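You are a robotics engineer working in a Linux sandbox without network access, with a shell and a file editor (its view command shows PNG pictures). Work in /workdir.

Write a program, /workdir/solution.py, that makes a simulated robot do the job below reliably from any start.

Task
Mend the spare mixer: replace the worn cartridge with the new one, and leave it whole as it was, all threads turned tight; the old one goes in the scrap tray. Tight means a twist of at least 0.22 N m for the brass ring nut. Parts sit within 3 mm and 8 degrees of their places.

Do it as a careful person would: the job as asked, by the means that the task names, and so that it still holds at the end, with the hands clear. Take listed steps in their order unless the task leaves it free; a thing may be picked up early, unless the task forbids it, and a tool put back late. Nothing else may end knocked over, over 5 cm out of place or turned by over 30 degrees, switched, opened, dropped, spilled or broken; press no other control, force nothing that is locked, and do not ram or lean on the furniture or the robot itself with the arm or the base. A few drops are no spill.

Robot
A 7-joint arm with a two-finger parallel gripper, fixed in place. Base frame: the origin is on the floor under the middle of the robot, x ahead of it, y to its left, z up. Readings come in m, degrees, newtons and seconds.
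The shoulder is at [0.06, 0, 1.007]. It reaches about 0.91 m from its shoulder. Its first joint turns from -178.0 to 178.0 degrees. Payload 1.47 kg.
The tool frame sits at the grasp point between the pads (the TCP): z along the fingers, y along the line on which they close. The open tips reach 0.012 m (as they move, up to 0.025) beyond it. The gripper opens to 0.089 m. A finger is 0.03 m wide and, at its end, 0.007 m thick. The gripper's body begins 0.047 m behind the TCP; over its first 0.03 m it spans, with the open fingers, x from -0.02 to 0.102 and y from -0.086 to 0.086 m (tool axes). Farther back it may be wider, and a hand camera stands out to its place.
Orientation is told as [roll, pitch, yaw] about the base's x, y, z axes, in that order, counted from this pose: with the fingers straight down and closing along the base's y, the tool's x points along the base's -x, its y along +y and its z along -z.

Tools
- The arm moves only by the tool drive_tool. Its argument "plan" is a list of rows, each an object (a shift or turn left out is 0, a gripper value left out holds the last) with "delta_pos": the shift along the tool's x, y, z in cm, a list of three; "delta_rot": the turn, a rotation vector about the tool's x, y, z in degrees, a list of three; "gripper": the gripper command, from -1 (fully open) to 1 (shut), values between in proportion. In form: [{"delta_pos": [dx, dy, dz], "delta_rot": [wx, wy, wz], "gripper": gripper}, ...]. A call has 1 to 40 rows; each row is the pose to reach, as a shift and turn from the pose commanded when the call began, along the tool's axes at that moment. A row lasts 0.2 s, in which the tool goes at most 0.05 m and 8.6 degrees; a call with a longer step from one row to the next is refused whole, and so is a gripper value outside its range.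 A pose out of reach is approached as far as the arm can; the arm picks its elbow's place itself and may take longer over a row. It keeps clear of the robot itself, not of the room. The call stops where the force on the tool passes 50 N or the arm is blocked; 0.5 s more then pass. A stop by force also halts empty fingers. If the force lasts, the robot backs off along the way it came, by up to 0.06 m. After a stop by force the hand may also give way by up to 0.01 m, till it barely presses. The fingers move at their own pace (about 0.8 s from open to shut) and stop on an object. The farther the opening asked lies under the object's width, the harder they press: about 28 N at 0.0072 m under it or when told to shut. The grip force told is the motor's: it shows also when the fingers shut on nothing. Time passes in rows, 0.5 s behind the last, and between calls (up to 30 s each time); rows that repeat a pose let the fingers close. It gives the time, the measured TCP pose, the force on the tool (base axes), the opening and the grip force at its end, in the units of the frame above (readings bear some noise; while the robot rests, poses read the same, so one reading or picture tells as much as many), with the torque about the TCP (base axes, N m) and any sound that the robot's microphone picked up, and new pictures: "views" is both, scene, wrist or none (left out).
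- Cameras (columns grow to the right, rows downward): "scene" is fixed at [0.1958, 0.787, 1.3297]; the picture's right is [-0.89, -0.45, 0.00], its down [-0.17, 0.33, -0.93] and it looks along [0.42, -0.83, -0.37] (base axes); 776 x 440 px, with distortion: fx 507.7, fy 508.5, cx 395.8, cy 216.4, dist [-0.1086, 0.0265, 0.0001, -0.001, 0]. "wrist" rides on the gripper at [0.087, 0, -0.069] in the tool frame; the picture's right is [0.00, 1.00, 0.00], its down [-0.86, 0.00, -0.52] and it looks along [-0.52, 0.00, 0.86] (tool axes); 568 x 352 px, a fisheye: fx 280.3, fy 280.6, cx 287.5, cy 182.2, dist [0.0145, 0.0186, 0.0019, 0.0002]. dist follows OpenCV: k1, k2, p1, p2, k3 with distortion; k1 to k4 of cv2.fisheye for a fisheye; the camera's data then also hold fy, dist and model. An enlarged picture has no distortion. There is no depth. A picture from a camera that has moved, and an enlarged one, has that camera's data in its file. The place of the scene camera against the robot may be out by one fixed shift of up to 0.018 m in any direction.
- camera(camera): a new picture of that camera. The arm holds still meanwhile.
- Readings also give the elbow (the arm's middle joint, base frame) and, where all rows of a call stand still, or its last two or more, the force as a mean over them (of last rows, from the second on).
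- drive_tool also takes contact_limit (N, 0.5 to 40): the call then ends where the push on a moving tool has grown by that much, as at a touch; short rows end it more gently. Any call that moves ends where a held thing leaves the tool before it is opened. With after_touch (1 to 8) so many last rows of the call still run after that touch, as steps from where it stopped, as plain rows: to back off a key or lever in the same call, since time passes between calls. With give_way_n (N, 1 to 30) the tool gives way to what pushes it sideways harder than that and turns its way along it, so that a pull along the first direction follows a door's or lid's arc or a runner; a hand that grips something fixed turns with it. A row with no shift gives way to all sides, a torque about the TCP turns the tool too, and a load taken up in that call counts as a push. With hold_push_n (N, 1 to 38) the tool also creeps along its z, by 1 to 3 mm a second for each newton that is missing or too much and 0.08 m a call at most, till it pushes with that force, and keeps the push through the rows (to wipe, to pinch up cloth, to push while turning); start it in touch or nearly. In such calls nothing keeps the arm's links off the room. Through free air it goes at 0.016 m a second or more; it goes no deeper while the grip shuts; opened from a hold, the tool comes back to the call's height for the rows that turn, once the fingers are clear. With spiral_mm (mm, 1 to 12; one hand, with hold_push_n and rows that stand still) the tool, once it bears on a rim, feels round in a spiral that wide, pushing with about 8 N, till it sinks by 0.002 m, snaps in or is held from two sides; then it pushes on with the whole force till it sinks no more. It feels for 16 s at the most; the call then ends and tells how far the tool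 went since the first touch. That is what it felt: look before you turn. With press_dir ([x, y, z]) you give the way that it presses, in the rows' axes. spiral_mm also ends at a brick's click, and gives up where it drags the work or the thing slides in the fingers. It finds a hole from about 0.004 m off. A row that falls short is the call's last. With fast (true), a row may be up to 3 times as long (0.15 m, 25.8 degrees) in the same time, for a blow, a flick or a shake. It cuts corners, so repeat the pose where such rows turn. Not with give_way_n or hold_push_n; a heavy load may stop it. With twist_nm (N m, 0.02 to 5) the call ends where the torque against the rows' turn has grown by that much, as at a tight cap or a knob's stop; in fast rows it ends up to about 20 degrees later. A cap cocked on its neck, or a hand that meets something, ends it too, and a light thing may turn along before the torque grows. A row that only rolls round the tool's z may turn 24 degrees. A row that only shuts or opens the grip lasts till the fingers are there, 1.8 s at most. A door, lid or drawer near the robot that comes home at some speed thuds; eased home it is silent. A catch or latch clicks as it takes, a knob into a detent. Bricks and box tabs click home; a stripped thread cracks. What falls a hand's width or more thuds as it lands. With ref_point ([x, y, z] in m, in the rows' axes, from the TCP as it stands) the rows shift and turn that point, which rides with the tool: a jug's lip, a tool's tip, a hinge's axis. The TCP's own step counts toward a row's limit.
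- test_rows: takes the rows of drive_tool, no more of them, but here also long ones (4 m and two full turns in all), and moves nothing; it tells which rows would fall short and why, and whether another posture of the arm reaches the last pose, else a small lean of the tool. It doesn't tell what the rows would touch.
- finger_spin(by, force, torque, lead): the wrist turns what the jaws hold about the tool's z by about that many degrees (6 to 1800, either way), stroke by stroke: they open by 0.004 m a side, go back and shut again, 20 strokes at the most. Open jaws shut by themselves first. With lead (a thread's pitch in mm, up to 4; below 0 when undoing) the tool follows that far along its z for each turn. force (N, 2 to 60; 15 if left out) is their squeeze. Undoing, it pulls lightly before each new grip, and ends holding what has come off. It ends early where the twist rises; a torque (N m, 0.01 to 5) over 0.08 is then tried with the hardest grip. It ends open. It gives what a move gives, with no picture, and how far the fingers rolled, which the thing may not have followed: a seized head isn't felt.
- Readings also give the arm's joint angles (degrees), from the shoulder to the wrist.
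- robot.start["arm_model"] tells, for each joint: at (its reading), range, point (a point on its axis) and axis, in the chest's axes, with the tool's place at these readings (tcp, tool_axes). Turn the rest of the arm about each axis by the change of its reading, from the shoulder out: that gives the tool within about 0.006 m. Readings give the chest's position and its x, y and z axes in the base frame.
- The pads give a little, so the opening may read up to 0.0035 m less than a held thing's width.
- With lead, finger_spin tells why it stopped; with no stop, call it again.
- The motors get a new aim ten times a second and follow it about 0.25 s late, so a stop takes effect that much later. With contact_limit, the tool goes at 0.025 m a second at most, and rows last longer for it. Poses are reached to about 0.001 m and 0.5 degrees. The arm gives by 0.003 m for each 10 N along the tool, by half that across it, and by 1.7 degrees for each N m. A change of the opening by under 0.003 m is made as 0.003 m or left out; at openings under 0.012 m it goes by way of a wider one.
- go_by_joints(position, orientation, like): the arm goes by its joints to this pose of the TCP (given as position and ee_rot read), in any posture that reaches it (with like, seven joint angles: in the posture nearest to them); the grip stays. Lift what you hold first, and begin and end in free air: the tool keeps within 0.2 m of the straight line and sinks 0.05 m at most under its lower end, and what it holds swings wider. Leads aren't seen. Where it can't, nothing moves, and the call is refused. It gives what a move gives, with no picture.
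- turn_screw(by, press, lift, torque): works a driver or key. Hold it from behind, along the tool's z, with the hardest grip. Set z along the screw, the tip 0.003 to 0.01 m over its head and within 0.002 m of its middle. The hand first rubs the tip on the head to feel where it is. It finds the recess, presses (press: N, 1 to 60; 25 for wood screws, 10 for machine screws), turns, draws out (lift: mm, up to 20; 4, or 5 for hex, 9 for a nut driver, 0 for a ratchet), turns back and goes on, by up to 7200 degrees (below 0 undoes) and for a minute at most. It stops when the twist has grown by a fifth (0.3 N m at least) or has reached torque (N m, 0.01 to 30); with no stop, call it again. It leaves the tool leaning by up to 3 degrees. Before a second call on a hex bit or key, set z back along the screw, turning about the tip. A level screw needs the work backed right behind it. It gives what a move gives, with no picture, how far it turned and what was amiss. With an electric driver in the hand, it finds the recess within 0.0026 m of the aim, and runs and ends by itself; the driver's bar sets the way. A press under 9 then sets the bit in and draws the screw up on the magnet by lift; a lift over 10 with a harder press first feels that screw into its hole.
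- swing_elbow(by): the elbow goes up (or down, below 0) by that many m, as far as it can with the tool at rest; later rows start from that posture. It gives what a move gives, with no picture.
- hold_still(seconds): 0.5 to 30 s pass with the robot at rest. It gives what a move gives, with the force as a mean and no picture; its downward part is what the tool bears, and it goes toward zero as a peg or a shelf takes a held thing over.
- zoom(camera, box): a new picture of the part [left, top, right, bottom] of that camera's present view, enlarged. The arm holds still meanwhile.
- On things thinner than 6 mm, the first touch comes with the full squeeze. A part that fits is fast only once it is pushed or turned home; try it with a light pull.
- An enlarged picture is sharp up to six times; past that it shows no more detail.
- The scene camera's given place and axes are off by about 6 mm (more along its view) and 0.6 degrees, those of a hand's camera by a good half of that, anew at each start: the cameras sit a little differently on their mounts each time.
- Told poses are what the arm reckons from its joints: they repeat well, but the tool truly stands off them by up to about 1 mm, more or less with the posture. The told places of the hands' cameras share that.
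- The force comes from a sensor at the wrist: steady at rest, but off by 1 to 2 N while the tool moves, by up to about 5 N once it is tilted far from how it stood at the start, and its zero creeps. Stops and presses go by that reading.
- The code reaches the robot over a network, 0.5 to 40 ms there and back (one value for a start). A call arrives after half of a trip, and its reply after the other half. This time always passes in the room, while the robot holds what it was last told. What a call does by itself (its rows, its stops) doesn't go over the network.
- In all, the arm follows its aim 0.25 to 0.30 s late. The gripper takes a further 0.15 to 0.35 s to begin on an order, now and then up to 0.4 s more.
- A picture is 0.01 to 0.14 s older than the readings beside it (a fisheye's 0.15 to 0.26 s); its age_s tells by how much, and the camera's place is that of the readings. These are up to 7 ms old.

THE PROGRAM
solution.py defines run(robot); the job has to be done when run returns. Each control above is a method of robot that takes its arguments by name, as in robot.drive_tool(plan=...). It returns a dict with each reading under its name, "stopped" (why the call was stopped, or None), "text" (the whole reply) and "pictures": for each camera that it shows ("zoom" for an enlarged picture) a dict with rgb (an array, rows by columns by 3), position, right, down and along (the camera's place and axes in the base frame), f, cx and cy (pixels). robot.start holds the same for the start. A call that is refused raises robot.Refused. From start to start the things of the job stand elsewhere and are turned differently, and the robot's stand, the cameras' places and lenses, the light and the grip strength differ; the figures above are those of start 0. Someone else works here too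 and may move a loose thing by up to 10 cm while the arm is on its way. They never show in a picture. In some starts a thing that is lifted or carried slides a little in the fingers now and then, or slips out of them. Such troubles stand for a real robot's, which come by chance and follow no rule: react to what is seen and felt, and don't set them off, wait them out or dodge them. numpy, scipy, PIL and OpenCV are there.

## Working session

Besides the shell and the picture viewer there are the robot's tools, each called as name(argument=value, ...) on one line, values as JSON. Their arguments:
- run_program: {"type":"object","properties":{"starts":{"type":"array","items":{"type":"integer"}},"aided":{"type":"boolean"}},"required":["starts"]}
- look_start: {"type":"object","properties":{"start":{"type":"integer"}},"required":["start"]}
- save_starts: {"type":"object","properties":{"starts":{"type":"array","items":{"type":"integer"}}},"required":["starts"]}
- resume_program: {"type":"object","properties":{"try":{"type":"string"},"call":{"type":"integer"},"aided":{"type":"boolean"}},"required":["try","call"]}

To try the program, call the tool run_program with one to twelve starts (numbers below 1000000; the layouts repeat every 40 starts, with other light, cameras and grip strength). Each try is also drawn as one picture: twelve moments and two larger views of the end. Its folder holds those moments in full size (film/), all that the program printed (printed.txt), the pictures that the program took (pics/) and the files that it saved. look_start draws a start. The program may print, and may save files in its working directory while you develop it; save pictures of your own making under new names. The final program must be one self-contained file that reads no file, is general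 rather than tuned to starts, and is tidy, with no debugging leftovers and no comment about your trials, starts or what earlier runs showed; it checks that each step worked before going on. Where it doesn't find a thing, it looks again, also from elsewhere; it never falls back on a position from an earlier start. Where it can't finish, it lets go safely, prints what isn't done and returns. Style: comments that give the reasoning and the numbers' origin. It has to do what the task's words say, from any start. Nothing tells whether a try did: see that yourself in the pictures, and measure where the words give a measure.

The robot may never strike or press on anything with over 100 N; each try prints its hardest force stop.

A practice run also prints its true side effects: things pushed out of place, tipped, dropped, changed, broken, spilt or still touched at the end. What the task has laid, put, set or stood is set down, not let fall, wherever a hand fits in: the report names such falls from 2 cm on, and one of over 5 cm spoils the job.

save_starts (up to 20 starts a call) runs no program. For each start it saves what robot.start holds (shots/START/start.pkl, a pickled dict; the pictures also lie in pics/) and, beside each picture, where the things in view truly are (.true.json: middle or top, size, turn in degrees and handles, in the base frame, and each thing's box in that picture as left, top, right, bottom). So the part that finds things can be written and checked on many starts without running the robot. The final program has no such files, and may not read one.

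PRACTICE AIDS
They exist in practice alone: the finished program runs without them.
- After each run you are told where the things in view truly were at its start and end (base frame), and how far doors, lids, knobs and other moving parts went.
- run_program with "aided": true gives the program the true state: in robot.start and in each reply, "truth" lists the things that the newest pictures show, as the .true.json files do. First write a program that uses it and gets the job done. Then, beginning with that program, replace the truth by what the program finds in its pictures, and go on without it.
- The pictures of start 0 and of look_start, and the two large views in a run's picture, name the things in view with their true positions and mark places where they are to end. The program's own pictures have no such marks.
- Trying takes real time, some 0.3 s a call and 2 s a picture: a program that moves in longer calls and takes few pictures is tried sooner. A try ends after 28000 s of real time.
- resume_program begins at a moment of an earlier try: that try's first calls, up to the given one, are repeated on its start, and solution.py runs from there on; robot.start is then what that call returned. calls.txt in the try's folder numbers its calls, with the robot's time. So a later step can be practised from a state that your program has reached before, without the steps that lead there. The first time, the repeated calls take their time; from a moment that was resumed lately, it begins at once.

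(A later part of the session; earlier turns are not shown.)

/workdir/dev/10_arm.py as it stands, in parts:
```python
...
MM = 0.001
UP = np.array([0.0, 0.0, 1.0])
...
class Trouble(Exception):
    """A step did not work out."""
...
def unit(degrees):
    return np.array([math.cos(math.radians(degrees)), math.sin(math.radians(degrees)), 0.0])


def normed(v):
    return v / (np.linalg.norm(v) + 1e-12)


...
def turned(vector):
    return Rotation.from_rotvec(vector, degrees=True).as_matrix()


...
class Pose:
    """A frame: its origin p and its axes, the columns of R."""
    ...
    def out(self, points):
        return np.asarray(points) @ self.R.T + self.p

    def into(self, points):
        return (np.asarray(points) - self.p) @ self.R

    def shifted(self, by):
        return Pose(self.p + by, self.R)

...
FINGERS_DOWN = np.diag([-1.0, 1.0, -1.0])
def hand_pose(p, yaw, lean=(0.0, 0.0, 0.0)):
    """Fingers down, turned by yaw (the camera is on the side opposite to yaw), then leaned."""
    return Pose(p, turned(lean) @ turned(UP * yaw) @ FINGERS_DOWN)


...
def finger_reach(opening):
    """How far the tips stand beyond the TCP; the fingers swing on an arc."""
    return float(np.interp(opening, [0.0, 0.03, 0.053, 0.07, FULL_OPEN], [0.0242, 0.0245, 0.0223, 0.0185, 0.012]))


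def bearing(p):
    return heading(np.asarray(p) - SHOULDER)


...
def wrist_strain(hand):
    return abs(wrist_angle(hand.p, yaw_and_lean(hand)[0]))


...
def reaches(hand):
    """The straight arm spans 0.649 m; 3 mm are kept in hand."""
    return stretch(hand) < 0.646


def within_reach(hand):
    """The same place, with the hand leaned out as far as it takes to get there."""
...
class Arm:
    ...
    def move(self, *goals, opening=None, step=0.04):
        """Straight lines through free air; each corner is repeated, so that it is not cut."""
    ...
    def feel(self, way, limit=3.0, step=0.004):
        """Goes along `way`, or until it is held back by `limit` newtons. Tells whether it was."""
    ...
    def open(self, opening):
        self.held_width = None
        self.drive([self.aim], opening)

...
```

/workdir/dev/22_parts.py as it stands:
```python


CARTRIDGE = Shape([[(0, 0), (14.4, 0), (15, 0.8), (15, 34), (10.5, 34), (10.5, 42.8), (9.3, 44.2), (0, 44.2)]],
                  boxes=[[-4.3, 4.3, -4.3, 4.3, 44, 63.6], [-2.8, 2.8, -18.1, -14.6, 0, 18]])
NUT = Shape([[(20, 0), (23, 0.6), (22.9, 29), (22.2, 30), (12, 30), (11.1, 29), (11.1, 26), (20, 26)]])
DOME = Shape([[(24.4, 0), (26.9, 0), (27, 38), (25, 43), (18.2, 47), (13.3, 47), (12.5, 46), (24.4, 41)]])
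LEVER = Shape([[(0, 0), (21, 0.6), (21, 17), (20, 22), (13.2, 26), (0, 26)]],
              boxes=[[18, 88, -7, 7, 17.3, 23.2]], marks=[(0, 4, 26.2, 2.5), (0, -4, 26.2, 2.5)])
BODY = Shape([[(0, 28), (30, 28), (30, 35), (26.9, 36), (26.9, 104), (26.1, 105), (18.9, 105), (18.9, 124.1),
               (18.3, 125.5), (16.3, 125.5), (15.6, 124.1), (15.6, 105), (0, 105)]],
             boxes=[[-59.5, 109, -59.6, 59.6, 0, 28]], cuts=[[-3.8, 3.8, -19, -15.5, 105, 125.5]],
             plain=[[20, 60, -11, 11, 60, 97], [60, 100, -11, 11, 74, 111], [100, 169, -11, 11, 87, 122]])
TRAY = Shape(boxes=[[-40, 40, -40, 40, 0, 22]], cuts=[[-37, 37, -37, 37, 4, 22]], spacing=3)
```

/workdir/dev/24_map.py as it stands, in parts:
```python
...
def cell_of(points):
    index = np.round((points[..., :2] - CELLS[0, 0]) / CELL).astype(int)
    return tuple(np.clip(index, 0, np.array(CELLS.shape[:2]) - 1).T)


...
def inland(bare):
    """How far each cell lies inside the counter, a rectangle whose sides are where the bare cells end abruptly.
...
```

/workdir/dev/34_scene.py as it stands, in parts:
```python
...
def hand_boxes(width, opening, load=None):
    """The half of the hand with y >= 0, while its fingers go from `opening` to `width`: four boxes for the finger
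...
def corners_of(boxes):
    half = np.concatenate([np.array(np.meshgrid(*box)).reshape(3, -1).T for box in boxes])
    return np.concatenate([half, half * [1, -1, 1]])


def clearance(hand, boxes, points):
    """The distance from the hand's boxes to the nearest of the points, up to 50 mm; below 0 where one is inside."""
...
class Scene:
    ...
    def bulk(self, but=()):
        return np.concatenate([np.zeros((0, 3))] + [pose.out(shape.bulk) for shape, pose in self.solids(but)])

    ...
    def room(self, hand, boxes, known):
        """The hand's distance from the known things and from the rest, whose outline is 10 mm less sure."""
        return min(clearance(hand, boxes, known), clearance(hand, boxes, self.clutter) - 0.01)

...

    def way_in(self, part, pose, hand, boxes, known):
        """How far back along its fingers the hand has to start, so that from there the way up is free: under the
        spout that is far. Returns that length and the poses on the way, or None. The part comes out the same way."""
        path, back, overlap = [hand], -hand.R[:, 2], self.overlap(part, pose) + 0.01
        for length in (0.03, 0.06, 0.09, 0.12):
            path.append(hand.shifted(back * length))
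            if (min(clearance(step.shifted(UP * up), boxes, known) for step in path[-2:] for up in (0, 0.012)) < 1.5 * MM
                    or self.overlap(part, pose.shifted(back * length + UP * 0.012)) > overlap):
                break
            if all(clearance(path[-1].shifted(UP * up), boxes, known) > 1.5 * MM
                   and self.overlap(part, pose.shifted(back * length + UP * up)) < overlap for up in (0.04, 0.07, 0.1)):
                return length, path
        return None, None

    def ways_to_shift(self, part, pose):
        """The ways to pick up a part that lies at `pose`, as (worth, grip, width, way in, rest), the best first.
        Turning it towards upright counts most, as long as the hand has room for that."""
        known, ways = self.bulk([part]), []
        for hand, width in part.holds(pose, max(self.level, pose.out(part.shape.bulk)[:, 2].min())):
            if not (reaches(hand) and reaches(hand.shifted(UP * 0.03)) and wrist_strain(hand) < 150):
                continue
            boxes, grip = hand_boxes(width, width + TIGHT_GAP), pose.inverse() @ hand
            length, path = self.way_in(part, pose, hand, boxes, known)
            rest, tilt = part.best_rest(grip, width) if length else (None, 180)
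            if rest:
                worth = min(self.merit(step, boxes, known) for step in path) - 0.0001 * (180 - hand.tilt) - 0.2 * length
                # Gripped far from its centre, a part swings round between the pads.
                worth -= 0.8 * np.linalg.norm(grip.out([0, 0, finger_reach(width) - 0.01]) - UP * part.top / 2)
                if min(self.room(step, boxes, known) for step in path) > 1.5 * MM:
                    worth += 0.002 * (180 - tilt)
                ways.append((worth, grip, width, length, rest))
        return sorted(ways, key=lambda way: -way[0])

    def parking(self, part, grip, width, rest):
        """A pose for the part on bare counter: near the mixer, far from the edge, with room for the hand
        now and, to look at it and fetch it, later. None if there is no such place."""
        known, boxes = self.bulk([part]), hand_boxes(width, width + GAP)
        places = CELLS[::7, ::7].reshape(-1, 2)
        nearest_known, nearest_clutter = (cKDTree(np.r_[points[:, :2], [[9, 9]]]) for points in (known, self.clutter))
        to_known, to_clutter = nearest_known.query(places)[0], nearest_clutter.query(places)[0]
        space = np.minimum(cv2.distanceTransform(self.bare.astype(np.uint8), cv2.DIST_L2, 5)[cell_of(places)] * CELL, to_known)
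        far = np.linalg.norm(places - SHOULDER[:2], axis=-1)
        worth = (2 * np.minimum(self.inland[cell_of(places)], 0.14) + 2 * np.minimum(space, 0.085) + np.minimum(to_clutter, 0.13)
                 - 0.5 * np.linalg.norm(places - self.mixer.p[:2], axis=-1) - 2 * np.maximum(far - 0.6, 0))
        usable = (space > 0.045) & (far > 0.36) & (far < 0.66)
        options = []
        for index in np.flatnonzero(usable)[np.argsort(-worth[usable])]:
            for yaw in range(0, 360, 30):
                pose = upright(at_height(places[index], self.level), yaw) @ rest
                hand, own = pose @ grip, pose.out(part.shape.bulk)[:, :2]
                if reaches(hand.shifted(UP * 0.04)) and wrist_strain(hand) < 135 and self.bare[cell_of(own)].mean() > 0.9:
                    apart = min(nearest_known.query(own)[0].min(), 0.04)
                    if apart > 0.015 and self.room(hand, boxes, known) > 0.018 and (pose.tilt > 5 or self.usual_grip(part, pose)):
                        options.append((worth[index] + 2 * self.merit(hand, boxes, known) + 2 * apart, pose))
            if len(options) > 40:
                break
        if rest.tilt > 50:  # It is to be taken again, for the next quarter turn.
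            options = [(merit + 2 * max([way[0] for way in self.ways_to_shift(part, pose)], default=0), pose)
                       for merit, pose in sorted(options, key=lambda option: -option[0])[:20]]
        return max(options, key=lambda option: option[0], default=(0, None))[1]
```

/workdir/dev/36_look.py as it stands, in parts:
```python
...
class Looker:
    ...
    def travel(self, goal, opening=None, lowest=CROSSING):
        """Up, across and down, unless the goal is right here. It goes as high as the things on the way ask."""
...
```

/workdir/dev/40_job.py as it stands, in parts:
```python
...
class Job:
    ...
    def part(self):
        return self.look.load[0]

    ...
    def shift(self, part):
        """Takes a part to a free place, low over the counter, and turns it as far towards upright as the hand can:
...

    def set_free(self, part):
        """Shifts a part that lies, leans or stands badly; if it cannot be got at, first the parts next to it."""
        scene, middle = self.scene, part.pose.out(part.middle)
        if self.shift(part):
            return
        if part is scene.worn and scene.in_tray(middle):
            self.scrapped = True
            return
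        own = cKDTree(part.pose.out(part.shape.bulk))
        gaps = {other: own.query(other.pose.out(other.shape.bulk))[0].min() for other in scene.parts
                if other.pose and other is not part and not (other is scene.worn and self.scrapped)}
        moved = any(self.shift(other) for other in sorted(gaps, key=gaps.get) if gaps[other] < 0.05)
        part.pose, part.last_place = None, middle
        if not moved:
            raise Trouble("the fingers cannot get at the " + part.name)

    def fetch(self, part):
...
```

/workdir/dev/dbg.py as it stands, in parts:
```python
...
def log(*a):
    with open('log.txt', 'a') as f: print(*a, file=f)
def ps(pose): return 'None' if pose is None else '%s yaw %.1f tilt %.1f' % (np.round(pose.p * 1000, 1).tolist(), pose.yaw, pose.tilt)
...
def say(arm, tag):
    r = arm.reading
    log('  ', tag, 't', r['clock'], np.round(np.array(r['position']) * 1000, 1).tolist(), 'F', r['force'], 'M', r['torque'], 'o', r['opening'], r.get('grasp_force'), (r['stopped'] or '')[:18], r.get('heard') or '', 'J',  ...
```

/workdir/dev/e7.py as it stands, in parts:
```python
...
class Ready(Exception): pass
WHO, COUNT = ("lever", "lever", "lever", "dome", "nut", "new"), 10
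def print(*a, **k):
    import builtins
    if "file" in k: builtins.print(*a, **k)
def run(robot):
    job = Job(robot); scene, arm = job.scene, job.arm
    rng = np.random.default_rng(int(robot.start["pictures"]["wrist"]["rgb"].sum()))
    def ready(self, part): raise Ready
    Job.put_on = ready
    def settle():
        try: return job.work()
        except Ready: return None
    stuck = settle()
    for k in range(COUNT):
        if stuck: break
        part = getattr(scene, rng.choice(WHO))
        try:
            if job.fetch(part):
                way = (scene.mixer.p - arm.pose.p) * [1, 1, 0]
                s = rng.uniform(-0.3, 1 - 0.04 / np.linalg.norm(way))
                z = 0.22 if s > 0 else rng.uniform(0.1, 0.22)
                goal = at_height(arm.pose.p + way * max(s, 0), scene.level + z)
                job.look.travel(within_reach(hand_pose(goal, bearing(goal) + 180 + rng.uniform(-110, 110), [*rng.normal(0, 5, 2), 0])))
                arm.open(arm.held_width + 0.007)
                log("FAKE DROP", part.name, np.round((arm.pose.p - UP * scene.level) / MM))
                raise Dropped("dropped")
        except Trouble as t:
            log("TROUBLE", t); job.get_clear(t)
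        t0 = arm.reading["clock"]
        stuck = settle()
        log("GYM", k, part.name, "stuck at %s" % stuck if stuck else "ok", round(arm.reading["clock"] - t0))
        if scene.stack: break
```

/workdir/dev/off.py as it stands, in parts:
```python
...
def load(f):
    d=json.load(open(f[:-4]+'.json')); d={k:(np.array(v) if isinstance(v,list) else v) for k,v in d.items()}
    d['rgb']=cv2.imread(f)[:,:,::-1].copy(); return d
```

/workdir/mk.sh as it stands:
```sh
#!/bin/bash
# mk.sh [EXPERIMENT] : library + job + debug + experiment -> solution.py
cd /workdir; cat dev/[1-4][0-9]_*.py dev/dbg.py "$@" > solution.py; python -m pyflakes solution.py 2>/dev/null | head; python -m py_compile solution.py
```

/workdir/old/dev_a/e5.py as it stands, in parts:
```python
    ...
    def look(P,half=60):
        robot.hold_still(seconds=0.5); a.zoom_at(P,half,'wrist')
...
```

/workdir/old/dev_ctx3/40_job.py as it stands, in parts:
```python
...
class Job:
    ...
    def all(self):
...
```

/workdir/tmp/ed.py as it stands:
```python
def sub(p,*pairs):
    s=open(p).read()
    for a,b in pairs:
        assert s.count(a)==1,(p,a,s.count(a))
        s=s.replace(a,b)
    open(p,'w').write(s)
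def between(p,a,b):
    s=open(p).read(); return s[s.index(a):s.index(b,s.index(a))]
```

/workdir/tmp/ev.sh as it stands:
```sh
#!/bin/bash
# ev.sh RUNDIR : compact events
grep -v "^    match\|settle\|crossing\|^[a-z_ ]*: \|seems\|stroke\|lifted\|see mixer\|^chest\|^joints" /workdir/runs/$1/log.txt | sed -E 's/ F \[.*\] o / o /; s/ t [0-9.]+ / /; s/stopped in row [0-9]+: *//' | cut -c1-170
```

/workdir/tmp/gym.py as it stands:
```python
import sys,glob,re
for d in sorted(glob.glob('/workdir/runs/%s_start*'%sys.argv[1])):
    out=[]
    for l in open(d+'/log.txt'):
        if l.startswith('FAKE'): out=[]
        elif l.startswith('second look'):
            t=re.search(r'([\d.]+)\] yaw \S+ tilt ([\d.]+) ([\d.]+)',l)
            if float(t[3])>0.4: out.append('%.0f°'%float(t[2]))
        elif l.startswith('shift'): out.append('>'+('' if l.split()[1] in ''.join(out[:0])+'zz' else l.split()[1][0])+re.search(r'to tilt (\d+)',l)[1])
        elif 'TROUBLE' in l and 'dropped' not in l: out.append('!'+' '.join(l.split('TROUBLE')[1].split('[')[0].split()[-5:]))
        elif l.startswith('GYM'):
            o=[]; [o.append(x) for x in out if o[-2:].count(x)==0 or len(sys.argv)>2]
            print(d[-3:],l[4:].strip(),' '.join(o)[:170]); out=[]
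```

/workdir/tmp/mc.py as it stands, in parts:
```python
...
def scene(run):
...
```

View /workdir/tmp/g.jpg

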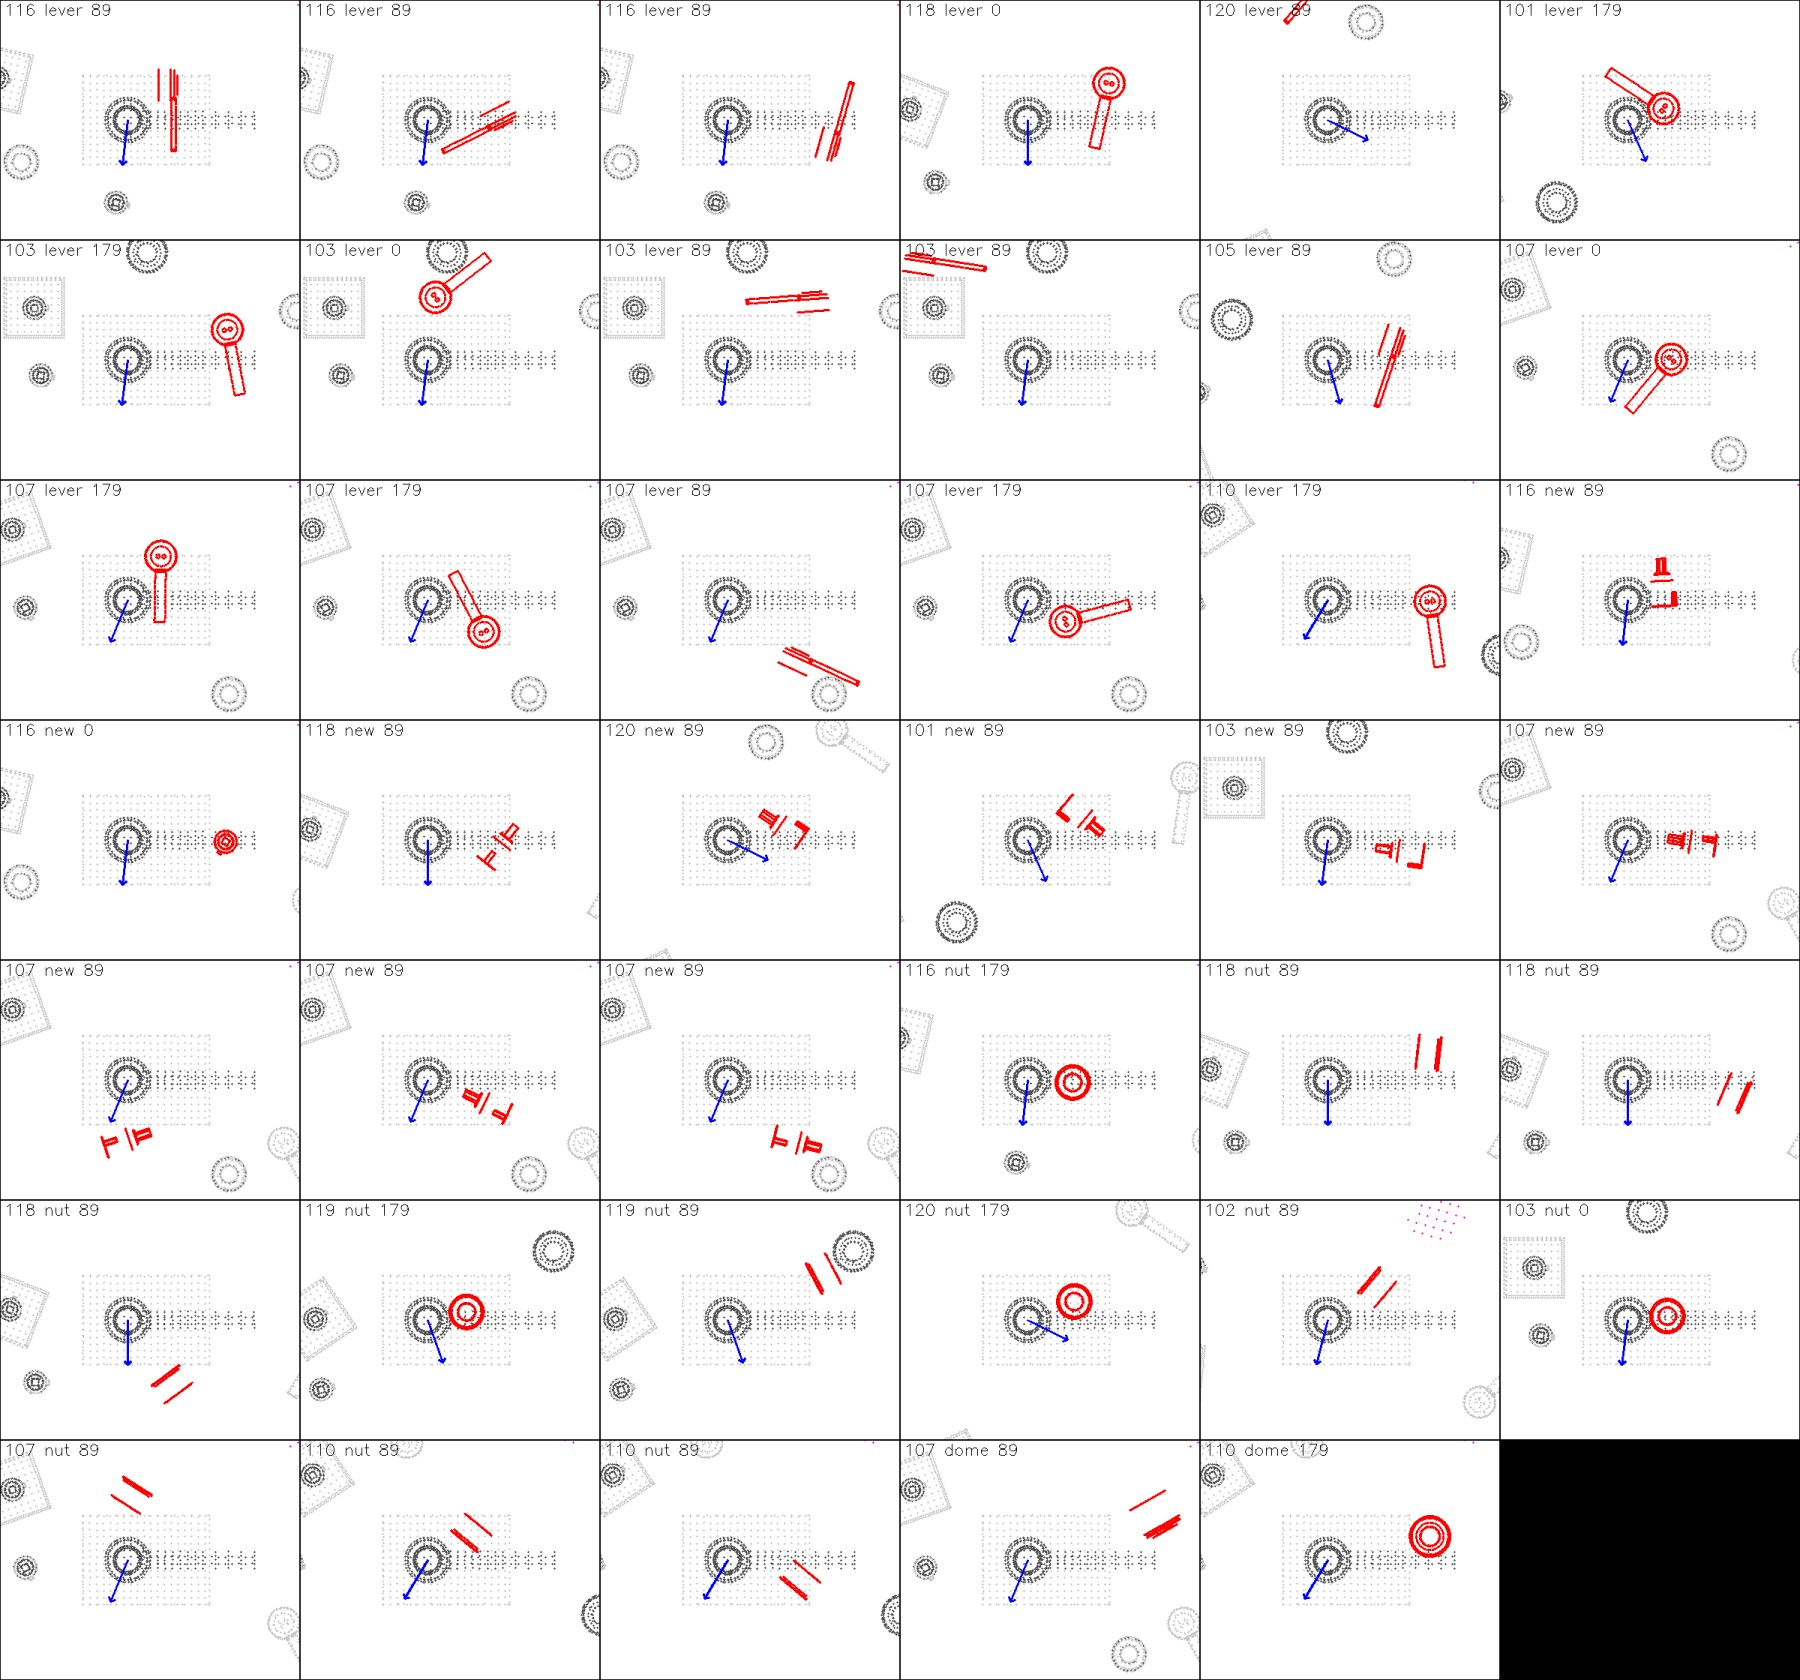

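```bash
cd /workdir && cat > tmp/e.py <<'E'
from ed import *
J,SC,L,SEE,P='dev/40_job.py','dev/34_scene.py','dev/36_look.py','dev/20_see.py','dev/22_parts.py'
sub(SC,(between(SC,'    def way_in','    def ways_to_shift'),'''    def way_in(self, hand, boxes, known, held=None):
        """How far back along its fingers the hand has to start, so that from there the way up is free: under the
        spout that is far. Returns that length and the poses on the way, or None. `held`, a part and its pose,
        has to come out the same way."""
        def free(by):
            return (clearance(hand.shifted(by), boxes, known) > 1.5 * MM
                    and not (held and by[2] > 0.01 and self.overlap(held[0], held[1].shifted(by)) > overlap))

        back, overlap = -hand.R[:, 2], held and self.overlap(*held) + 0.01
        for length in (0, 0.03, 0.06, 0.09, 0.12):
            if not all(free(back * length + UP * up) for up in (0, 0.012)):
                break
            if length and all(free(back * length + UP * up) for up in (0.04, 0.07, 0.1)):
                return length, [hand, hand.shifted(back * length)]
        return None, None

'''),
('self.way_in(part, pose, hand, boxes, known)','self.way_in(hand, boxes, known, (part, pose))'),
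('    def parking(','''    def way_to_push(self, part):
        """For a part that no grip gets at: how the shut fingers best push it towards the open,
        as (hand, way in, push). None if they cannot."""
        pose, known, boxes, ways = part.pose, self.bulk([part]), hand_boxes(0, 0), []
        own, centre, corners = pose.out(part.shape.bulk), pose.out(UP * part.top / 2), corners_of(boxes)
        for push in [unit(towards) * length for towards in range(0, 360, 30) for length in (0.02, 0.04)]:
            if (max(self.overlap(part, pose.shifted(push * s)) for s in (0.3, 0.6, 1)) > self.overlap(part, pose) + 0.01
                    or self.inland[cell_of(centre + push)] < 0.04):
                continue
            options = []
            for point, up, yaw, pitch in itertools.product((centre, pose.out(part.middle)), (0.004, 0.032),
                                                           range(0, 360, 30), (-30, 0, 30, 55)):
                axes = turned(UP * yaw) @ FINGERS_DOWN @ turned([0, pitch, 0])
                hand = Pose(point - axes[:, 2] * finger_reach(0), axes)
                hand = hand.shifted(UP * (own[:, 2].min() + up - hand.out(corners)[:, 2].min()))
                if clearance(hand, boxes, own) < -3 * MM and wrist_strain(hand) < 150:
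                    while clearance(hand, boxes, own) < 3 * MM:
                        hand = hand.shifted(-normed(push) * 3 * MM)
                    if all(reaches(step) and self.room(step, boxes, known) > 2 * MM for step in (hand, hand.shifted(push))):
                        options.append((self.merit(hand, boxes, known) - 0.0001 * abs(pitch) - 0.3 * up, hand))
            for merit, hand in sorted(options, key=lambda option: -option[0])[:10]:
                length = self.way_in(hand, boxes, np.r_[known, own])[0]
                if length:
                    gain = max([way[0] + 0.2 for way in self.ways_to_shift(part, pose.shifted(push))], default=0)
                    gain += 5 * cKDTree(known[known[:, 2] > centre[2] - 0.01]).query(centre + push)[0]
                    ways.append((merit + gain, hand, length, push))
                    break
        return max(ways, key=lambda way: way[0])[1:] if ways else None

    def parking('''))
sub(J,('''    def set_free(self, part):
        """Shifts a part that lies, leans or stands badly; if it cannot be got at, first the parts next to it."""''',
'''    def nudge(self, part):
        """Pushes a part out of a corner, slowly, so that a round one does not roll off. Tells whether there was a way."""
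        arm, way = self.arm, self.scene.way_to_push(part)
        if way:
            hand, length, push = way
            log("nudge", part.name, ps(hand), length, np.round(push / MM))  #dbg
            outside = hand.shifted(-hand.R[:, 2] * length)
            self.look.travel(outside, 0.0)
            if not arm.feel(hand.p - outside.p, limit=4):
                arm.feel(push, limit=5, step=0.002)
                say(arm, "nudged")  #dbg
                arm.move(hand, step=0.01)
            arm.move(outside, step=0.015)
        return bool(way)

    def set_free(self, part):
        """Shifts a part that lies, leans or stands badly. If it cannot be got at, the parts next to it make room,
        or else it is pushed."""'''),
('''        moved = any(self.shift(other) for other in sorted(gaps, key=gaps.get) if gaps[other] < 0.05)
        part.pose, part.last_place = None, middle
        if not moved:
            raise Trouble("the fingers cannot get at the " + part.name)
''','''        try:
            if not (any(self.shift(other) for other in sorted(gaps, key=gaps.get) if gaps[other] < 0.04) or self.nudge(part)):
                raise Trouble("the fingers cannot get at the " + part.name)
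        finally:
            part.pose, part.last_place = None, middle
'''))
E
PYTHONPATH=tmp python tmp/e.py; ./mk.sh; cd tmp; cat > mcp.py <<'E'
from mc import *
left=[]
for run,name,p,R in pickle.load(open('fails.pkl','rb'))[int(sys.argv[1])::2]:
    s=scene(run); part=getattr(s,name); part.pose=Pose(p,R); out=[]; t=time.time()
    for k in range(4):
        if s.ways_to_shift(part,part.pose): out.append('ok'); break
        w=s.way_to_push(part)
        if not w: out.append('FAIL'); break
        out.append((s.mixer.R.T@w[2]/MM)[:2].round().tolist()+[round(180-w[0].tilt)]); part.pose=part.pose.shifted(w[2])
    print(run[-3:],name,round(Pose(p,R).tilt),s.mixer.into(Pose(p,R).out(UP*part.top/2)/1)[:2].round(3)*1000,out,round(time.time()-t),flush=True)
E
(timeout 570 python mcp.py 0 > mc1.txt & timeout 570 python mcp.py 1 > mc2.txt; wait); cat mc1.txt mc2.txt
```

```text
116 lever 90 [54. 46.] [[5.0, 19.0, 55], [38.0, 12.0, 0], 'ok'] 24
116 lever 90 [135. -33.] [[39.0, -9.0, 30], 'ok'] 10
120 lever 90 [ -4. 202.] [[-3.0, -40.0, 55], 'ok'] 12
103 lever 180 [133.  40.] [[-14.0, 38.0, 55], 'ok'] 9
103 lever 90 [113.  77.] [[26.0, 31.0, 30], 'ok'] 15
105 lever 90 [87. 24.] [[31.0, -25.0, 55], 'ok'] 14
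107 lever 180 [45. 58.] [[40.0, -0.0, 0], [0.0, 20.0, 30], 'ok'] 21
107 lever 90 [ 92. -81.] [[40.0, -0.0, 30], 'ok'] 3
110 lever 180 [137.  -2.] [[11.0, 38.0, 30], [11.0, 38.0, 30], 'ok'] 22
116 new 0 [131.  -2.] [[27.0, 29.0, 55], 'ok'] 18
120 new 90 [72. 18.] [[17.0, -36.0, 30], [36.0, 17.0, 30], 'ok'] 30
103 new 90 [ 96. -15.] [[-14.0, 38.0, 30], 'ok'] 16
107 new 90 [  0. -80.] [[-40.0, 0.0, 30], 'ok'] 8
107 new 90 [ 93. -83.] [[-35.0, -20.0, 30], 'ok'] 7
118 nut 90 [135.  36.] [[19.0, -35.0, 0], 'ok'] 13
118 nut 90 [ 59. -86.] [[-1.0, -40.0, 30], 'ok'] 24
119 nut 90 [128.  62.] [[28.0, -29.0, 0], [14.0, -14.0, 0], 'ok'] 17
102 nut 90 [66. 44.] [[19.0, -6.0, 0], [38.0, -11.0, 30], [-5.0, 19.0, 55], 'FAIL'] 55
107 nut 90 [ 5. 86.] [[20.0, 34.0, 0], 'ok'] 11
110 nut 90 [ 97. -27.] [[29.0, 28.0, 55], [28.0, -29.0, 55], 'ok'] 29
110 dome 180 [137.  31.] [[39.0, 9.0, 55], 'ok'] 13
116 lever 90 [96.  4.] [[27.0, 29.0, 30], [15.0, -14.0, 0], [5.0, 19.0, 55], [-15.0, 14.0, 55]] 50
118 lever 0 [109.  49.] [[1.0, 40.0, 30], 'ok'] 12
101 lever 180 [48. 15.] [[32.0, -25.0, 55], [12.0, 16.0, 30], [32.0, -25.0, 55], 'ok'] 25
103 lever 0 [11. 84.] [[20.0, -4.0, 0], 'ok'] 3
103 lever 90 [-144.  128.] [[7.0, 39.0, 55], 'ok'] 14
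107 lever 0 [59.  1.] [[20.0, 34.0, 30], [20.0, 34.0, 30], 'ok'] 16
107 lever 180 [ 75. -42.] [[40.0, -0.0, 30], 'ok'] 18
107 lever 180 [ 51. -29.] [[35.0, 20.0, 30], [35.0, 20.0, 30], [20.0, 34.0, 55], 'ok'] 46
116 new 90 [46. 23.] [[6.0, -19.0, 0], [5.0, 19.0, 55], [-5.0, -19.0, 0], [5.0, 19.0, 55]] 40
118 new 90 [98. -6.] [[35.0, 19.0, 30], [1.0, 40.0, 55], 'ok'] 31
101 new 90 [75. 29.] [[8.0, -19.0, 30], [8.0, -19.0, 0], [12.0, 16.0, 30], [-16.0, 12.0, 30]] 50
107 new 90 [86. -3.] [[10.0, 17.0, 30], [-17.0, 10.0, 55], 'ok'] 19
107 new 90 [ 78. -32.] [[40.0, -0.0, 30], 'ok'] 11
116 nut 180 [60. -3.] [[-6.0, 19.0, 30], 'FAIL'] 10
118 nut 90 [143. -18.] [[35.0, 19.0, 30], 'ok'] 10
119 nut 180 [52. 11.] ['FAIL'] 4
120 nut 180 [62. 25.] [[33.0, -23.0, 30], [17.0, -36.0, 55], 'ok'] 22
103 nut 0 [53.  5.] [[-4.0, -20.0, 30], [4.0, 20.0, 55], [-4.0, -20.0, 30], [4.0, 20.0, 55]] 27
110 nut 90 [58. 36.] [[-38.0, 11.0, 30], 'ok'] 11
107 dome 90 [172.  59.] [[40.0, -0.0, 30], 'ok'] 17
```

```bash
cd /workdir && cat > tmp/e.py <<'E'
from ed import *
sub('dev/e7.py',('''                job.look.travel(within_reach(hand_pose(goal, bearing(goal) + 180 + rng.uniform(-110, 110), [*rng.normal(0, 5, 2), 0])))
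''','''                if NEAR: goal = scene.mixer.out([rng.uniform(-0.07, 0.15), rng.choice([-1, 1]) * rng.uniform(0.03, 0.08), 0.2])
                job.look.travel(within_reach(hand_pose(goal, bearing(goal) + 180 + rng.uniform(-110, 110), [*rng.normal(0, LEAN, 2), 0])))
'''),('WHO, COUNT = ("lever", "lever", "lever", "dome", "nut", "new"), 10','WHO, COUNT, NEAR, LEAN = ("lever",), 8, False, 20'))
sub('tmp/gym.py',("        elif 'TROUBLE' in l","        elif l.startswith('nudge'): out.append('NUDGE')\n        elif 'TROUBLE' in l"))
E
PYTHONPATH=tmp python tmp/e.py; ./mk.sh dev/e7.py
```

```text
(no output)
```

run_program(starts=[116,118,119,105])

```text
start 116: the program ran to its end; ended at 1560 s after 714 calls; force stops 0; side effects: mixer lever was dropped, not set down; picture: runs/049_start116/film.png
truly, at the start (base frame, m): spare mixer middle [0.635, 0.012, 0.928], turned -77.0 degrees; new cartridge middle [0.512, 0.054, 0.897], turned -177.0 degrees; chrome dome middle [0.623, 0.065, 0.994], turned -77.0 degrees; mixer lever middle [0.631, 0.032, 1.032], turned -77.0 degrees; mixer scrap top [0.64, 0.25, 0.869], turned -90.0 degrees
truly, at the end (base frame, m): spare mixer middle [0.635, 0.012, 0.928], turned -77.0 degrees; new cartridge middle [0.508, 0.056, 0.897], turned 174.0 degrees; brass ring nut middle [0.643, -0.254, 0.88], turned -49.0 degrees; chrome dome middle [0.537, 0.189, 0.889], turned -30.0 degrees; mixer lever middle [0.593, -0.167, 0.878], turned -34.0 degrees; worn cartridge middle [0.641, 0.248, 0.901], turned 0.0 degrees; mixer scrap top [0.64, 0.25, 0.869], turned -90.0 degrees; water bottle middle [0.83, -0.14, 0.971], turned -90.0 degrees; water bottle cap middle [0.83, -0.14, 1.075], turned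 -90.0 degrees; measuring jug middle [0.88, -0.31, 0.937], turned -90.0 degrees; kitchen scale tare button middle [0.964, -0.185, 0.884], slid to -0.0 (shut 0.0, open 0.002); fork middle [0.815, -0.448, 0.876], turned -6.0 degrees; scrap tray middle [0.64, 0.25, 0.876], turned -90.0 degrees
truly, parts that move: kettle switch turns from 0 (shut) to 14 (open) degrees: 0 at the start, 0 to 0 on the way, 0 at the end; kettle lid turns from 0 (shut) to 82 (open) degrees: -0 at the start, -0 to -0 on the way, -0 at the end; kitchen scale tare button slides from 0 (shut) to 2 (open) mm: -0 at the start, -0 to -0 on the way, -0 at the end; store cupboard door turns from 0 (shut) to 100 (open) degrees: 0 at the start, 0 to 0 on the way, 0 at the end

start 118: the program ran to its end; ended at 3048 s after 1257 calls; force stops 0; side effects: mixer lever on the floor; mixer lever was dropped, not set down; picture: runs/049_start118/film.png
truly, at the start (base frame, m): spare mixer middle [0.62, -0.038, 0.928], turned -89.0 degrees; new cartridge middle [0.529, 0.141, 0.897], turned 175.0 degrees; chrome dome middle [0.618, 0.016, 0.994], turned -89.0 degrees; mixer lever middle [0.619, -0.018, 1.032], turned -89.0 degrees; mixer scrap top [0.628, 0.176, 0.869], turned 162.0 degrees
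truly, at the end (base frame, m): spare mixer middle [0.62, -0.038, 0.928], turned -89.0 degrees; new cartridge middle [0.529, 0.141, 0.897], turned 175.0 degrees; brass ring nut middle [0.519, -0.19, 0.88], turned -52.0 degrees; chrome dome middle [0.535, 0.254, 0.889], turned -60.0 degrees; worn cartridge middle [0.625, 0.176, 0.901], turned -100.0 degrees; mixer scrap top [0.628, 0.176, 0.869], turned 162.0 degrees; scrap tray middle [0.628, 0.176, 0.876], turned 162.0 degrees; milk pan lid middle [0.82, 0.276, 0.957], turned -90.0 degrees; milk pan middle [0.82, 0.21, 0.904], turned -90.0 degrees; kettle switch middle [0.928, 0.132, 0.903], turned to 0.0 degrees (shut 0.0, open 14.0); water bottle cap middle [0.83, -0.14, 1.075], turned -90.0 degrees; water bottle middle [0.83, -0.14, 0.971], turned -90.0 degrees; kettle lid middle [1.026, 0.184, 1.08], turned to -0.0 degrees (shut 0.0, open 82.0); kettle middle [1.025, 0.156, 0.979], turned -90.0 degrees; kettle base middle [1.025, 0.188, 0.876], turned -90.0 degrees
truly, parts that move: kettle switch turns from 0 (shut) to 14 (open) degrees: 0 at the start, 0 to 0 on the way, 0 at the end; kettle lid turns from 0 (shut) to 82 (open) degrees: -0 at the start, -0 to -0 on the way, -0 at the end; kitchen scale tare button slides from 0 (shut) to 2 (open) mm: -0 at the start, -0 to -0 on the way, -0 at the end; store cupboard door turns from 0 (shut) to 100 (open) degrees: 0 at the start, 0 to 0 on the way, 0 at the end

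start 119: the program ran to its end; ended at 1996 s after 921 calls; force stops 0; side effects: mixer lever was dropped, not set down; picture: runs/049_start119/film.png
truly, at the start (base frame, m): spare mixer middle [0.643, 0.007, 0.928], turned -103.0 degrees; new cartridge middle [0.594, 0.23, 0.897], turned 63.0 degrees; chrome dome middle [0.655, 0.06, 0.994], turned -103.0 degrees; mixer lever middle [0.647, 0.028, 1.032], turned -103.0 degrees; mixer scrap top [0.692, 0.207, 0.869], turned 112.0 degrees
truly, at the end (base frame, m): spare mixer middle [0.643, 0.007, 0.928], turned -103.0 degrees; new cartridge middle [0.594, 0.23, 0.897], turned 63.0 degrees; brass ring nut middle [0.578, -0.188, 0.88], turned 41.0 degrees; chrome dome middle [0.728, -0.113, 0.889], turned -105.0 degrees; mixer lever middle [0.655, -0.273, 0.878], turned -38.0 degrees; worn cartridge middle [0.69, 0.209, 0.901], turned -120.0 degrees; mixer scrap top [0.692, 0.207, 0.869], turned 112.0 degrees; water bottle middle [0.88, -0.14, 0.971], turned -90.0 degrees; dishwasher power button middle [0.527, -0.331, 0.741], slid to -0.0 (shut 0.0, open 0.002); measuring jug middle [0.93, -0.311, 0.937], turned -90.0 degrees; water bottle cap middle [0.88, -0.14, 1.075], turned -90.0 degrees; dishwasher program dial middle [0.518, -0.39, 0.747], turned to 0.0 degrees (shut 0.0, open 240.0); fork middle [0.865, -0.448, 0.876], turned -6.0 degrees; espresso cup middle [1.03, -0.48, 0.893], turned -70.0 degrees; saucer middle [1.078, -0.322, 0.881], turned -69.0 degrees; saucer middle [1.078, -0.322, 0.875], turned -113.0 degrees
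truly, parts that move: kettle switch turns from 0 (shut) to 14 (open) degrees: 0 at the start, 0 to 0 on the way, 0 at the end; kettle lid turns from 0 (shut) to 82 (open) degrees: -0 at the start, -0 to -0 on the way, -0 at the end; dishwasher power button slides from 0 (shut) to 2 (open) mm: -0 at the start, -0 to -0 on the way, -0 at the end; dishwasher program dial turns from 0 (shut) to 240 (open) degrees: 0 at the start, 0 to 0 on the way, 0 at the end; kitchen scale tare button slides from 0 (shut) to 2 (open) mm: -0 at the start, -0 to -0 on the way, -0 at the end; dishwasher start button slides from 0 (shut) to 2 (open) mm: -0 at the start, -0 to -0 on the way, -0 at the end

start 105: the program ran to its end; ended at 1685 s after 738 calls; force stops 0; side effects: mixer lever was dropped, not set down; picture: runs/049_start105/film.png
truly, at the start (base frame, m): spare mixer middle [0.527, -0.087, 0.928], turned -111.0 degrees; new cartridge middle [0.567, 0.151, 0.897], turned -137.0 degrees; chrome dome middle [0.546, -0.037, 0.994], turned -111.0 degrees; mixer lever middle [0.534, -0.068, 1.032], turned -111.0 degrees; mixer scrap top [0.471, 0.204, 0.869], turned -4.0 degrees; scrap tray middle [0.471, 0.204, 0.876], turned -4.0 degrees
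truly, at the end (base frame, m): spare mixer middle [0.527, -0.087, 0.928], turned -111.0 degrees; new cartridge middle [0.567, 0.151, 0.897], turned -137.0 degrees; brass ring nut middle [0.578, -0.272, 0.88], turned -49.0 degrees; chrome dome middle [0.641, 0.085, 0.889], turned 0.0 degrees; mixer lever middle [0.543, -0.166, 0.908], turned -146.0 degrees; worn cartridge middle [0.47, 0.203, 0.901], turned -60.0 degrees; mixer scrap top [0.471, 0.204, 0.869], turned -4.0 degrees; water bottle middle [0.78, -0.19, 0.971], turned -90.0 degrees; water bottle cap middle [0.78, -0.19, 1.075], turned -90.0 degrees; scrap tray middle [0.471, 0.204, 0.876], turned -4.0 degrees; milk pan middle [0.77, 0.16, 0.904], turned -90.0 degrees; milk pan lid middle [0.77, 0.226, 0.957], turned -90.0 degrees; kitchen scale tare button middle [0.914, -0.235, 0.884], slid to -0.0 (shut 0.0, open 0.002); measuring jug middle [0.83, -0.36, 0.937], turned -90.0 degrees; dishwasher power button middle [0.427, -0.381, 0.741], slid to -0.0 (shut 0.0, open 0.002); kettle middle [0.975, 0.106, 0.979], turned -90.0 degrees
truly, parts that move: kettle switch turns from 0 (shut) to 14 (open) degrees: 0 at the start, 0 to 0 on the way, 0 at the end; kitchen scale tare button slides from 0 (shut) to 2 (open) mm: -0 at the start, -0 to -0 on the way, -0 at the end; dishwasher power button slides from 0 (shut) to 2 (open) mm: -0 at the start, -0 to -0 on the way, -0 at the end; kettle lid turns from 0 (shut) to 82 (open) degrees: -0 at the start, -0 to -0 on the way, -0 at the end
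```

```bash
cd /workdir; python tmp/gym.py 049 all; for s in 116 118 119 105; do echo == $s; tmp/ev.sh 049_start$s | grep "shift\|nudge\|TROUBLE [^d]\|second look\|GYM\|FAKE" | cut -c1-150 | tail -22; done
```

```text
105 0 lever ok 78 1°
105 1 lever ok 202 179° >l90 90° >l35 1°
105 2 lever ok 76 0°
105 3 lever stuck at finding the lever 991 0° NUDGE 0° NUDGE 1° NUDGE 1° NUDGE 0° NUDGE 0° NUDGE 0° >r0 0° NUDGE
116 0 lever ok 211 180° >l90 90° >l45 1°
116 1 lever ok 118 7° >l0
116 2 lever ok 0 !their way round the lever
116 3 lever ok 436 180° >l180 180° >l90 !round the lever t 879.9 176° >l90 100° >l35 0°
116 4 lever ok 29 1°
116 5 lever ok 0 >l0
116 6 lever ok 77 1°
116 7 lever ok 204 180° >l90 90° >l35 1°
118 0 lever ok 204 97° >l90 90° >l35 0°
118 1 lever ok 79 0°
118 2 lever ok 0 >l0
118 3 lever ok 310 179° >l180 179° >l180 179° >l90 !left the fingers t 835.7 90° >l35 0°
118 4 lever ok 266 179° >l90 90° >l35 0°
118 5 lever ok 28 0°
118 6 lever stuck at finding the lever 1734 !it left the fingers !to be seen t 1497.4 !to be seen t 1704.1 !to be seen t 1931.9 !to be seen t 2140.2 !to be seen t 2369.7 !to be seen t 2566.4 !to be seen t 2794.6 !t
119 0 lever ok 291 180° >l180 179° >l90 90° >l35 0°
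119 1 lever ok 138 99° >l45 1°
119 2 lever ok 27 !it left the fingers 0°
119 3 lever ok 287 178° >l180 179° >l90 89° >l35 1°
119 4 lever ok 92 1°
119 5 lever ok 0 >l0
119 6 lever ok 203 178° >l90 90° >l35 1°
119 7 lever ok 260 90° NUDGE 179° >l90 91° >l35 0°
== 116
second look [628.6, -133.7, 890.6] yaw -79.3 tilt 178.7 0.32
second look [628.8, -133.0, 890.2] yaw -27.5 tilt 176.4 0.62
shift lever [ 0.  1. -1.] 0.214 w 42 hand [627.8, -140.7, 902.5] yaw -101.2 tilt 149.9 in 0.03 to tilt 90 hand tilt 123
second look [561.9, -192.7, 888.6] yaw 132.4 tilt 100.5 0.57
shift lever [40.  5. 20.] 0.421 w 6 hand [549.4, -145.2, 897.9] yaw -46.2 tilt 161.8 in 0.03 to tilt 35 hand tilt 125
second look [612.2, -170.7, 865.2] yaw 138.6 tilt 0.3 0.66
GYM 3 lever ok 436
FAKE DROP lever [ 612. -171.  123.]
second look [628.6, -148.9, 865.2] yaw -98.7 tilt 0.7 0.64
GYM 4 lever ok 29
shift lever [ 0. -0. 17.] 0.445 w 42 hand [626.7, -152.9, 894.9] yaw -120.0 tilt 165.0 in 0.03 to tilt 0 hand tilt 165
GYM 5 lever ok 0
FAKE DROP lever [567. -86. 219.]
second look [598.5, -156.6, 865.0] yaw -85.2 tilt 0.6 0.7
GYM 6 lever ok 77
FAKE DROP lever [ 604. -113.  219.]
second look [558.9, -69.3, 890.6] yaw -28.0 tilt 179.7 0.45
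shift lever [ 0.  1. -1.] 0.205 w 42 hand [557.6, -76.9, 902.9] yaw -100.0 tilt 150.0 in 0.03 to tilt 90 hand tilt 120
second look [564.0, -180.5, 886.4] yaw -45.3 tilt 90.3 0.59
shift lever [40. -3. 20.] 0.422 w 6 hand [606.0, -194.4, 897.4] yaw -45.2 tilt 179.7 in 0.03 to tilt 35 hand tilt 125
second look [564.3, -147.5, 865.3] yaw -34.6 tilt 1.1 0.68
GYM 7 lever ok 204
== 118
GYM 3 lever ok 310
FAKE DROP lever [ 592. -233.  220.]
second look [607.1, -158.5, 892.0] yaw 157.9 tilt 179.2 0.68
shift lever [ 0. -1. -1.] 0.231 w 42 hand [603.2, -165.1, 904.3] yaw -119.8 tilt 150.0 in 0.03 to tilt 90 hand tilt 121
second look [566.4, -272.5, 887.4] yaw -26.1 tilt 90.0 0.55
shift lever [39. -3. 20.] 0.422 w 6 hand [610.6, -271.9, 897.8] yaw -26.1 tilt 180.0 in 0.03 to tilt 35 hand tilt 123
second look [575.0, -304.7, 866.7] yaw -6.8 tilt 0.1 0.39
second look [574.9, -304.6, 866.6] yaw -23.2 tilt 0.1 0.65
GYM 4 lever ok 266
FAKE DROP lever [ 574. -305.  152.]
second look [550.7, -309.3, 866.6] yaw 40.4 tilt 0.2 0.68
GYM 5 lever ok 28
TROUBLE it left the fingers
   TROUBLE the lever is not to be seen [628.3, 174.7, 980.8] o 0.0888 0.1   J [-18, 32, 48, 81, -24, 77, -106]
   TROUBLE the lever is not to be seen [628.6, 174.9, 980.5] o 0.0888 0.1   J [23, 24, -7, 82, 3, 73, 118]
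   TROUBLE the lever is not to be seen [628.5, 174.2, 980.5] o 0.0888 0.0   J [6, 25, 15, 82, -6, 74, 124]
   TROUBLE the lever is not to be seen [628.9, 174.7, 980.6] o 0.0888 0.1   J [-14, 30, 41, 82, -20, 76, -108]
   TROUBLE the lever is not to be seen [628.5, 174.5, 981.1] o 0.0888 0.0   J [25, 24, -10, 82, 4, 73, 117]
   TROUBLE the lever is not to be seen [628.8, 173.9, 980.7] o 0.0888 0.0   J [-5, 27, 30, 82, -13, 74, -112]
   TROUBLE the lever is not to be seen [628.0, 174.8, 980.5] o 0.0888 0.1   J [33, 25, -20, 83, 9, 74, 114]
   TROUBLE the lever is not to be seen [629.2, 175.1, 980.5] o 0.0888 0.0   J [-3, 27, 26, 82, -12, 74, -113]
GYM 6 lever stuck at finding the lever 1734
== 119
second look [646.2, -174.4, 866.0] yaw -19.3 tilt 0.1 0.36
second look [646.7, -174.5, 866.0] yaw 161.5 tilt 0.6 0.68
GYM 4 lever ok 92
shift lever [-0. -0. 17.] 0.415 w 42 hand [650.2, -174.4, 895.7] yaw -0.0 tilt 165.0 in 0.03 to tilt 0 hand tilt 165
GYM 5 lever ok 0
FAKE DROP lever [ 684. -158.  220.]
second look [847.8, -184.9, 889.6] yaw -56.9 tilt 177.5 0.64
shift lever [ 0.  2. -0.] 0.234 w 42 hand [837.7, -193.5, 896.3] yaw 38.8 tilt 120.0 in 0.03 to tilt 90 hand tilt 148
second look [660.5, -263.5, 886.7] yaw 115.1 tilt 89.8 0.56
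shift lever [40.  3. 20.] 0.421 w 6 hand [660.0, -215.2, 897.1] yaw -65.0 tilt 165.0 in 0.03 to tilt 35 hand tilt 125
second look [659.4, -278.3, 866.3] yaw 118.4 tilt 0.7 0.65
GYM 6 lever ok 203
FAKE DROP lever [ 659. -278.  200.]
second look [736.7, -344.6, 887.0] yaw 60.0 tilt 90.3 0.59
nudge lever [775.0, -332.0, 898.4] yaw -30.0 tilt 150.0 0.03 [-40.   0.   0.]
   nudged [753.3, -332.8, 899.2] o 0.0 21.1 J [-21, 45, -6, 74, 3, 31, 4]
second look [699.5, -323.5, 891.7] yaw 53.1 tilt 179.0 0.65
shift lever [ 0. -2. -0.] 0.25 w 42 hand [689.3, -315.0, 898.3] yaw -40.2 tilt 120.0 in 0.03 to tilt 90 hand tilt 149
second look [614.0, -287.4, 887.2] yaw 5.8 tilt 90.9 0.57
shift lever [40. -3. 20.] 0.421 w 6 hand [651.3, -263.3, 897.9] yaw 5.9 tilt 179.1 in 0.03 to tilt 35 hand tilt 125
second look [628.7, -252.1, 866.1] yaw -38.5 tilt 0.2 0.63
GYM 7 lever ok 260
== 105
   nudged [590.4, -81.3, 929.8] o 0.0 18.5 J [-8, 44, 2, 58, -5, 107, -6]
second look [564.8, -108.0, 896.1] yaw -128.9 tilt 0.7 0.7
nudge lever [590.2, -74.5, 928.9] yaw -60.0 tilt 150.0 0.03 [-20. -35.   0.]
   nudged [570.6, -108.9, 928.5] o 0.0 22.6   J [-24, 31, 4, 82, 17, 91, 37]
second look [549.6, -133.5, 895.9] yaw -134.2 tilt 0.6 0.66
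nudge lever [471.1, -212.2, 926.5] yaw 120.0 tilt 125.0 0.03 [35. 20.  0.]
   nudged [506.1, -192.4, 926.5] o 0.0 20.9   J [-38, 50, 5, 58, 21, 122, -150]
second look [572.6, -110.9, 896.2] yaw 124.3 tilt 0.1 0.48
nudge lever [592.1, -77.1, 924.8] yaw -30.0 tilt 180.0 0.03 [-20. -35.   0.]
   nudged [572.2, -111.8, 925.0] o 0.0 17.4   J [-14, 13, 2, 108, 0, 59, 18]
second look [539.6, -55.4, 1020.9] yaw -110.6 tilt 108.8 0.19
second look [554.8, -140.7, 895.7] yaw -133.0 tilt 0.3 0.66
nudge lever [474.7, -218.0, 926.4] yaw 90.0 tilt 125.0 0.03 [35. 20.  0.]
   nudged [509.4, -198.8, 925.6] o 0.0 22.9   J [-43, 34, 1, 86, 38, 101, -140]
second look [506.9, -195.2, 894.0] yaw 44.0 tilt 169.3 0.16
second look [577.8, -115.3, 895.8] yaw 65.6 tilt 0.2 0.35
second look [577.7, -114.8, 896.0] yaw -127.3 tilt 0.5 0.67
shift ring nut [ 0. -0. 24.] 0.466 w 46 hand [641.6, -170.6, 902.7] yaw -80.0 tilt 165.0 in 0.03 to tilt 0 hand tilt 165
second look [577.5, -114.7, 896.1] yaw -127.1 tilt 0.1 0.64
nudge lever [589.6, -75.7, 929.1] yaw -0.0 tilt 150.0 0.03 [ -0. -40.   0.]
   nudged [590.5, -116.3, 929.4] o 0.0 22.1   J [6, 49, -31, 56, 13, 109, -20]
GYM 3 lever stuck at finding the lever 991
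```

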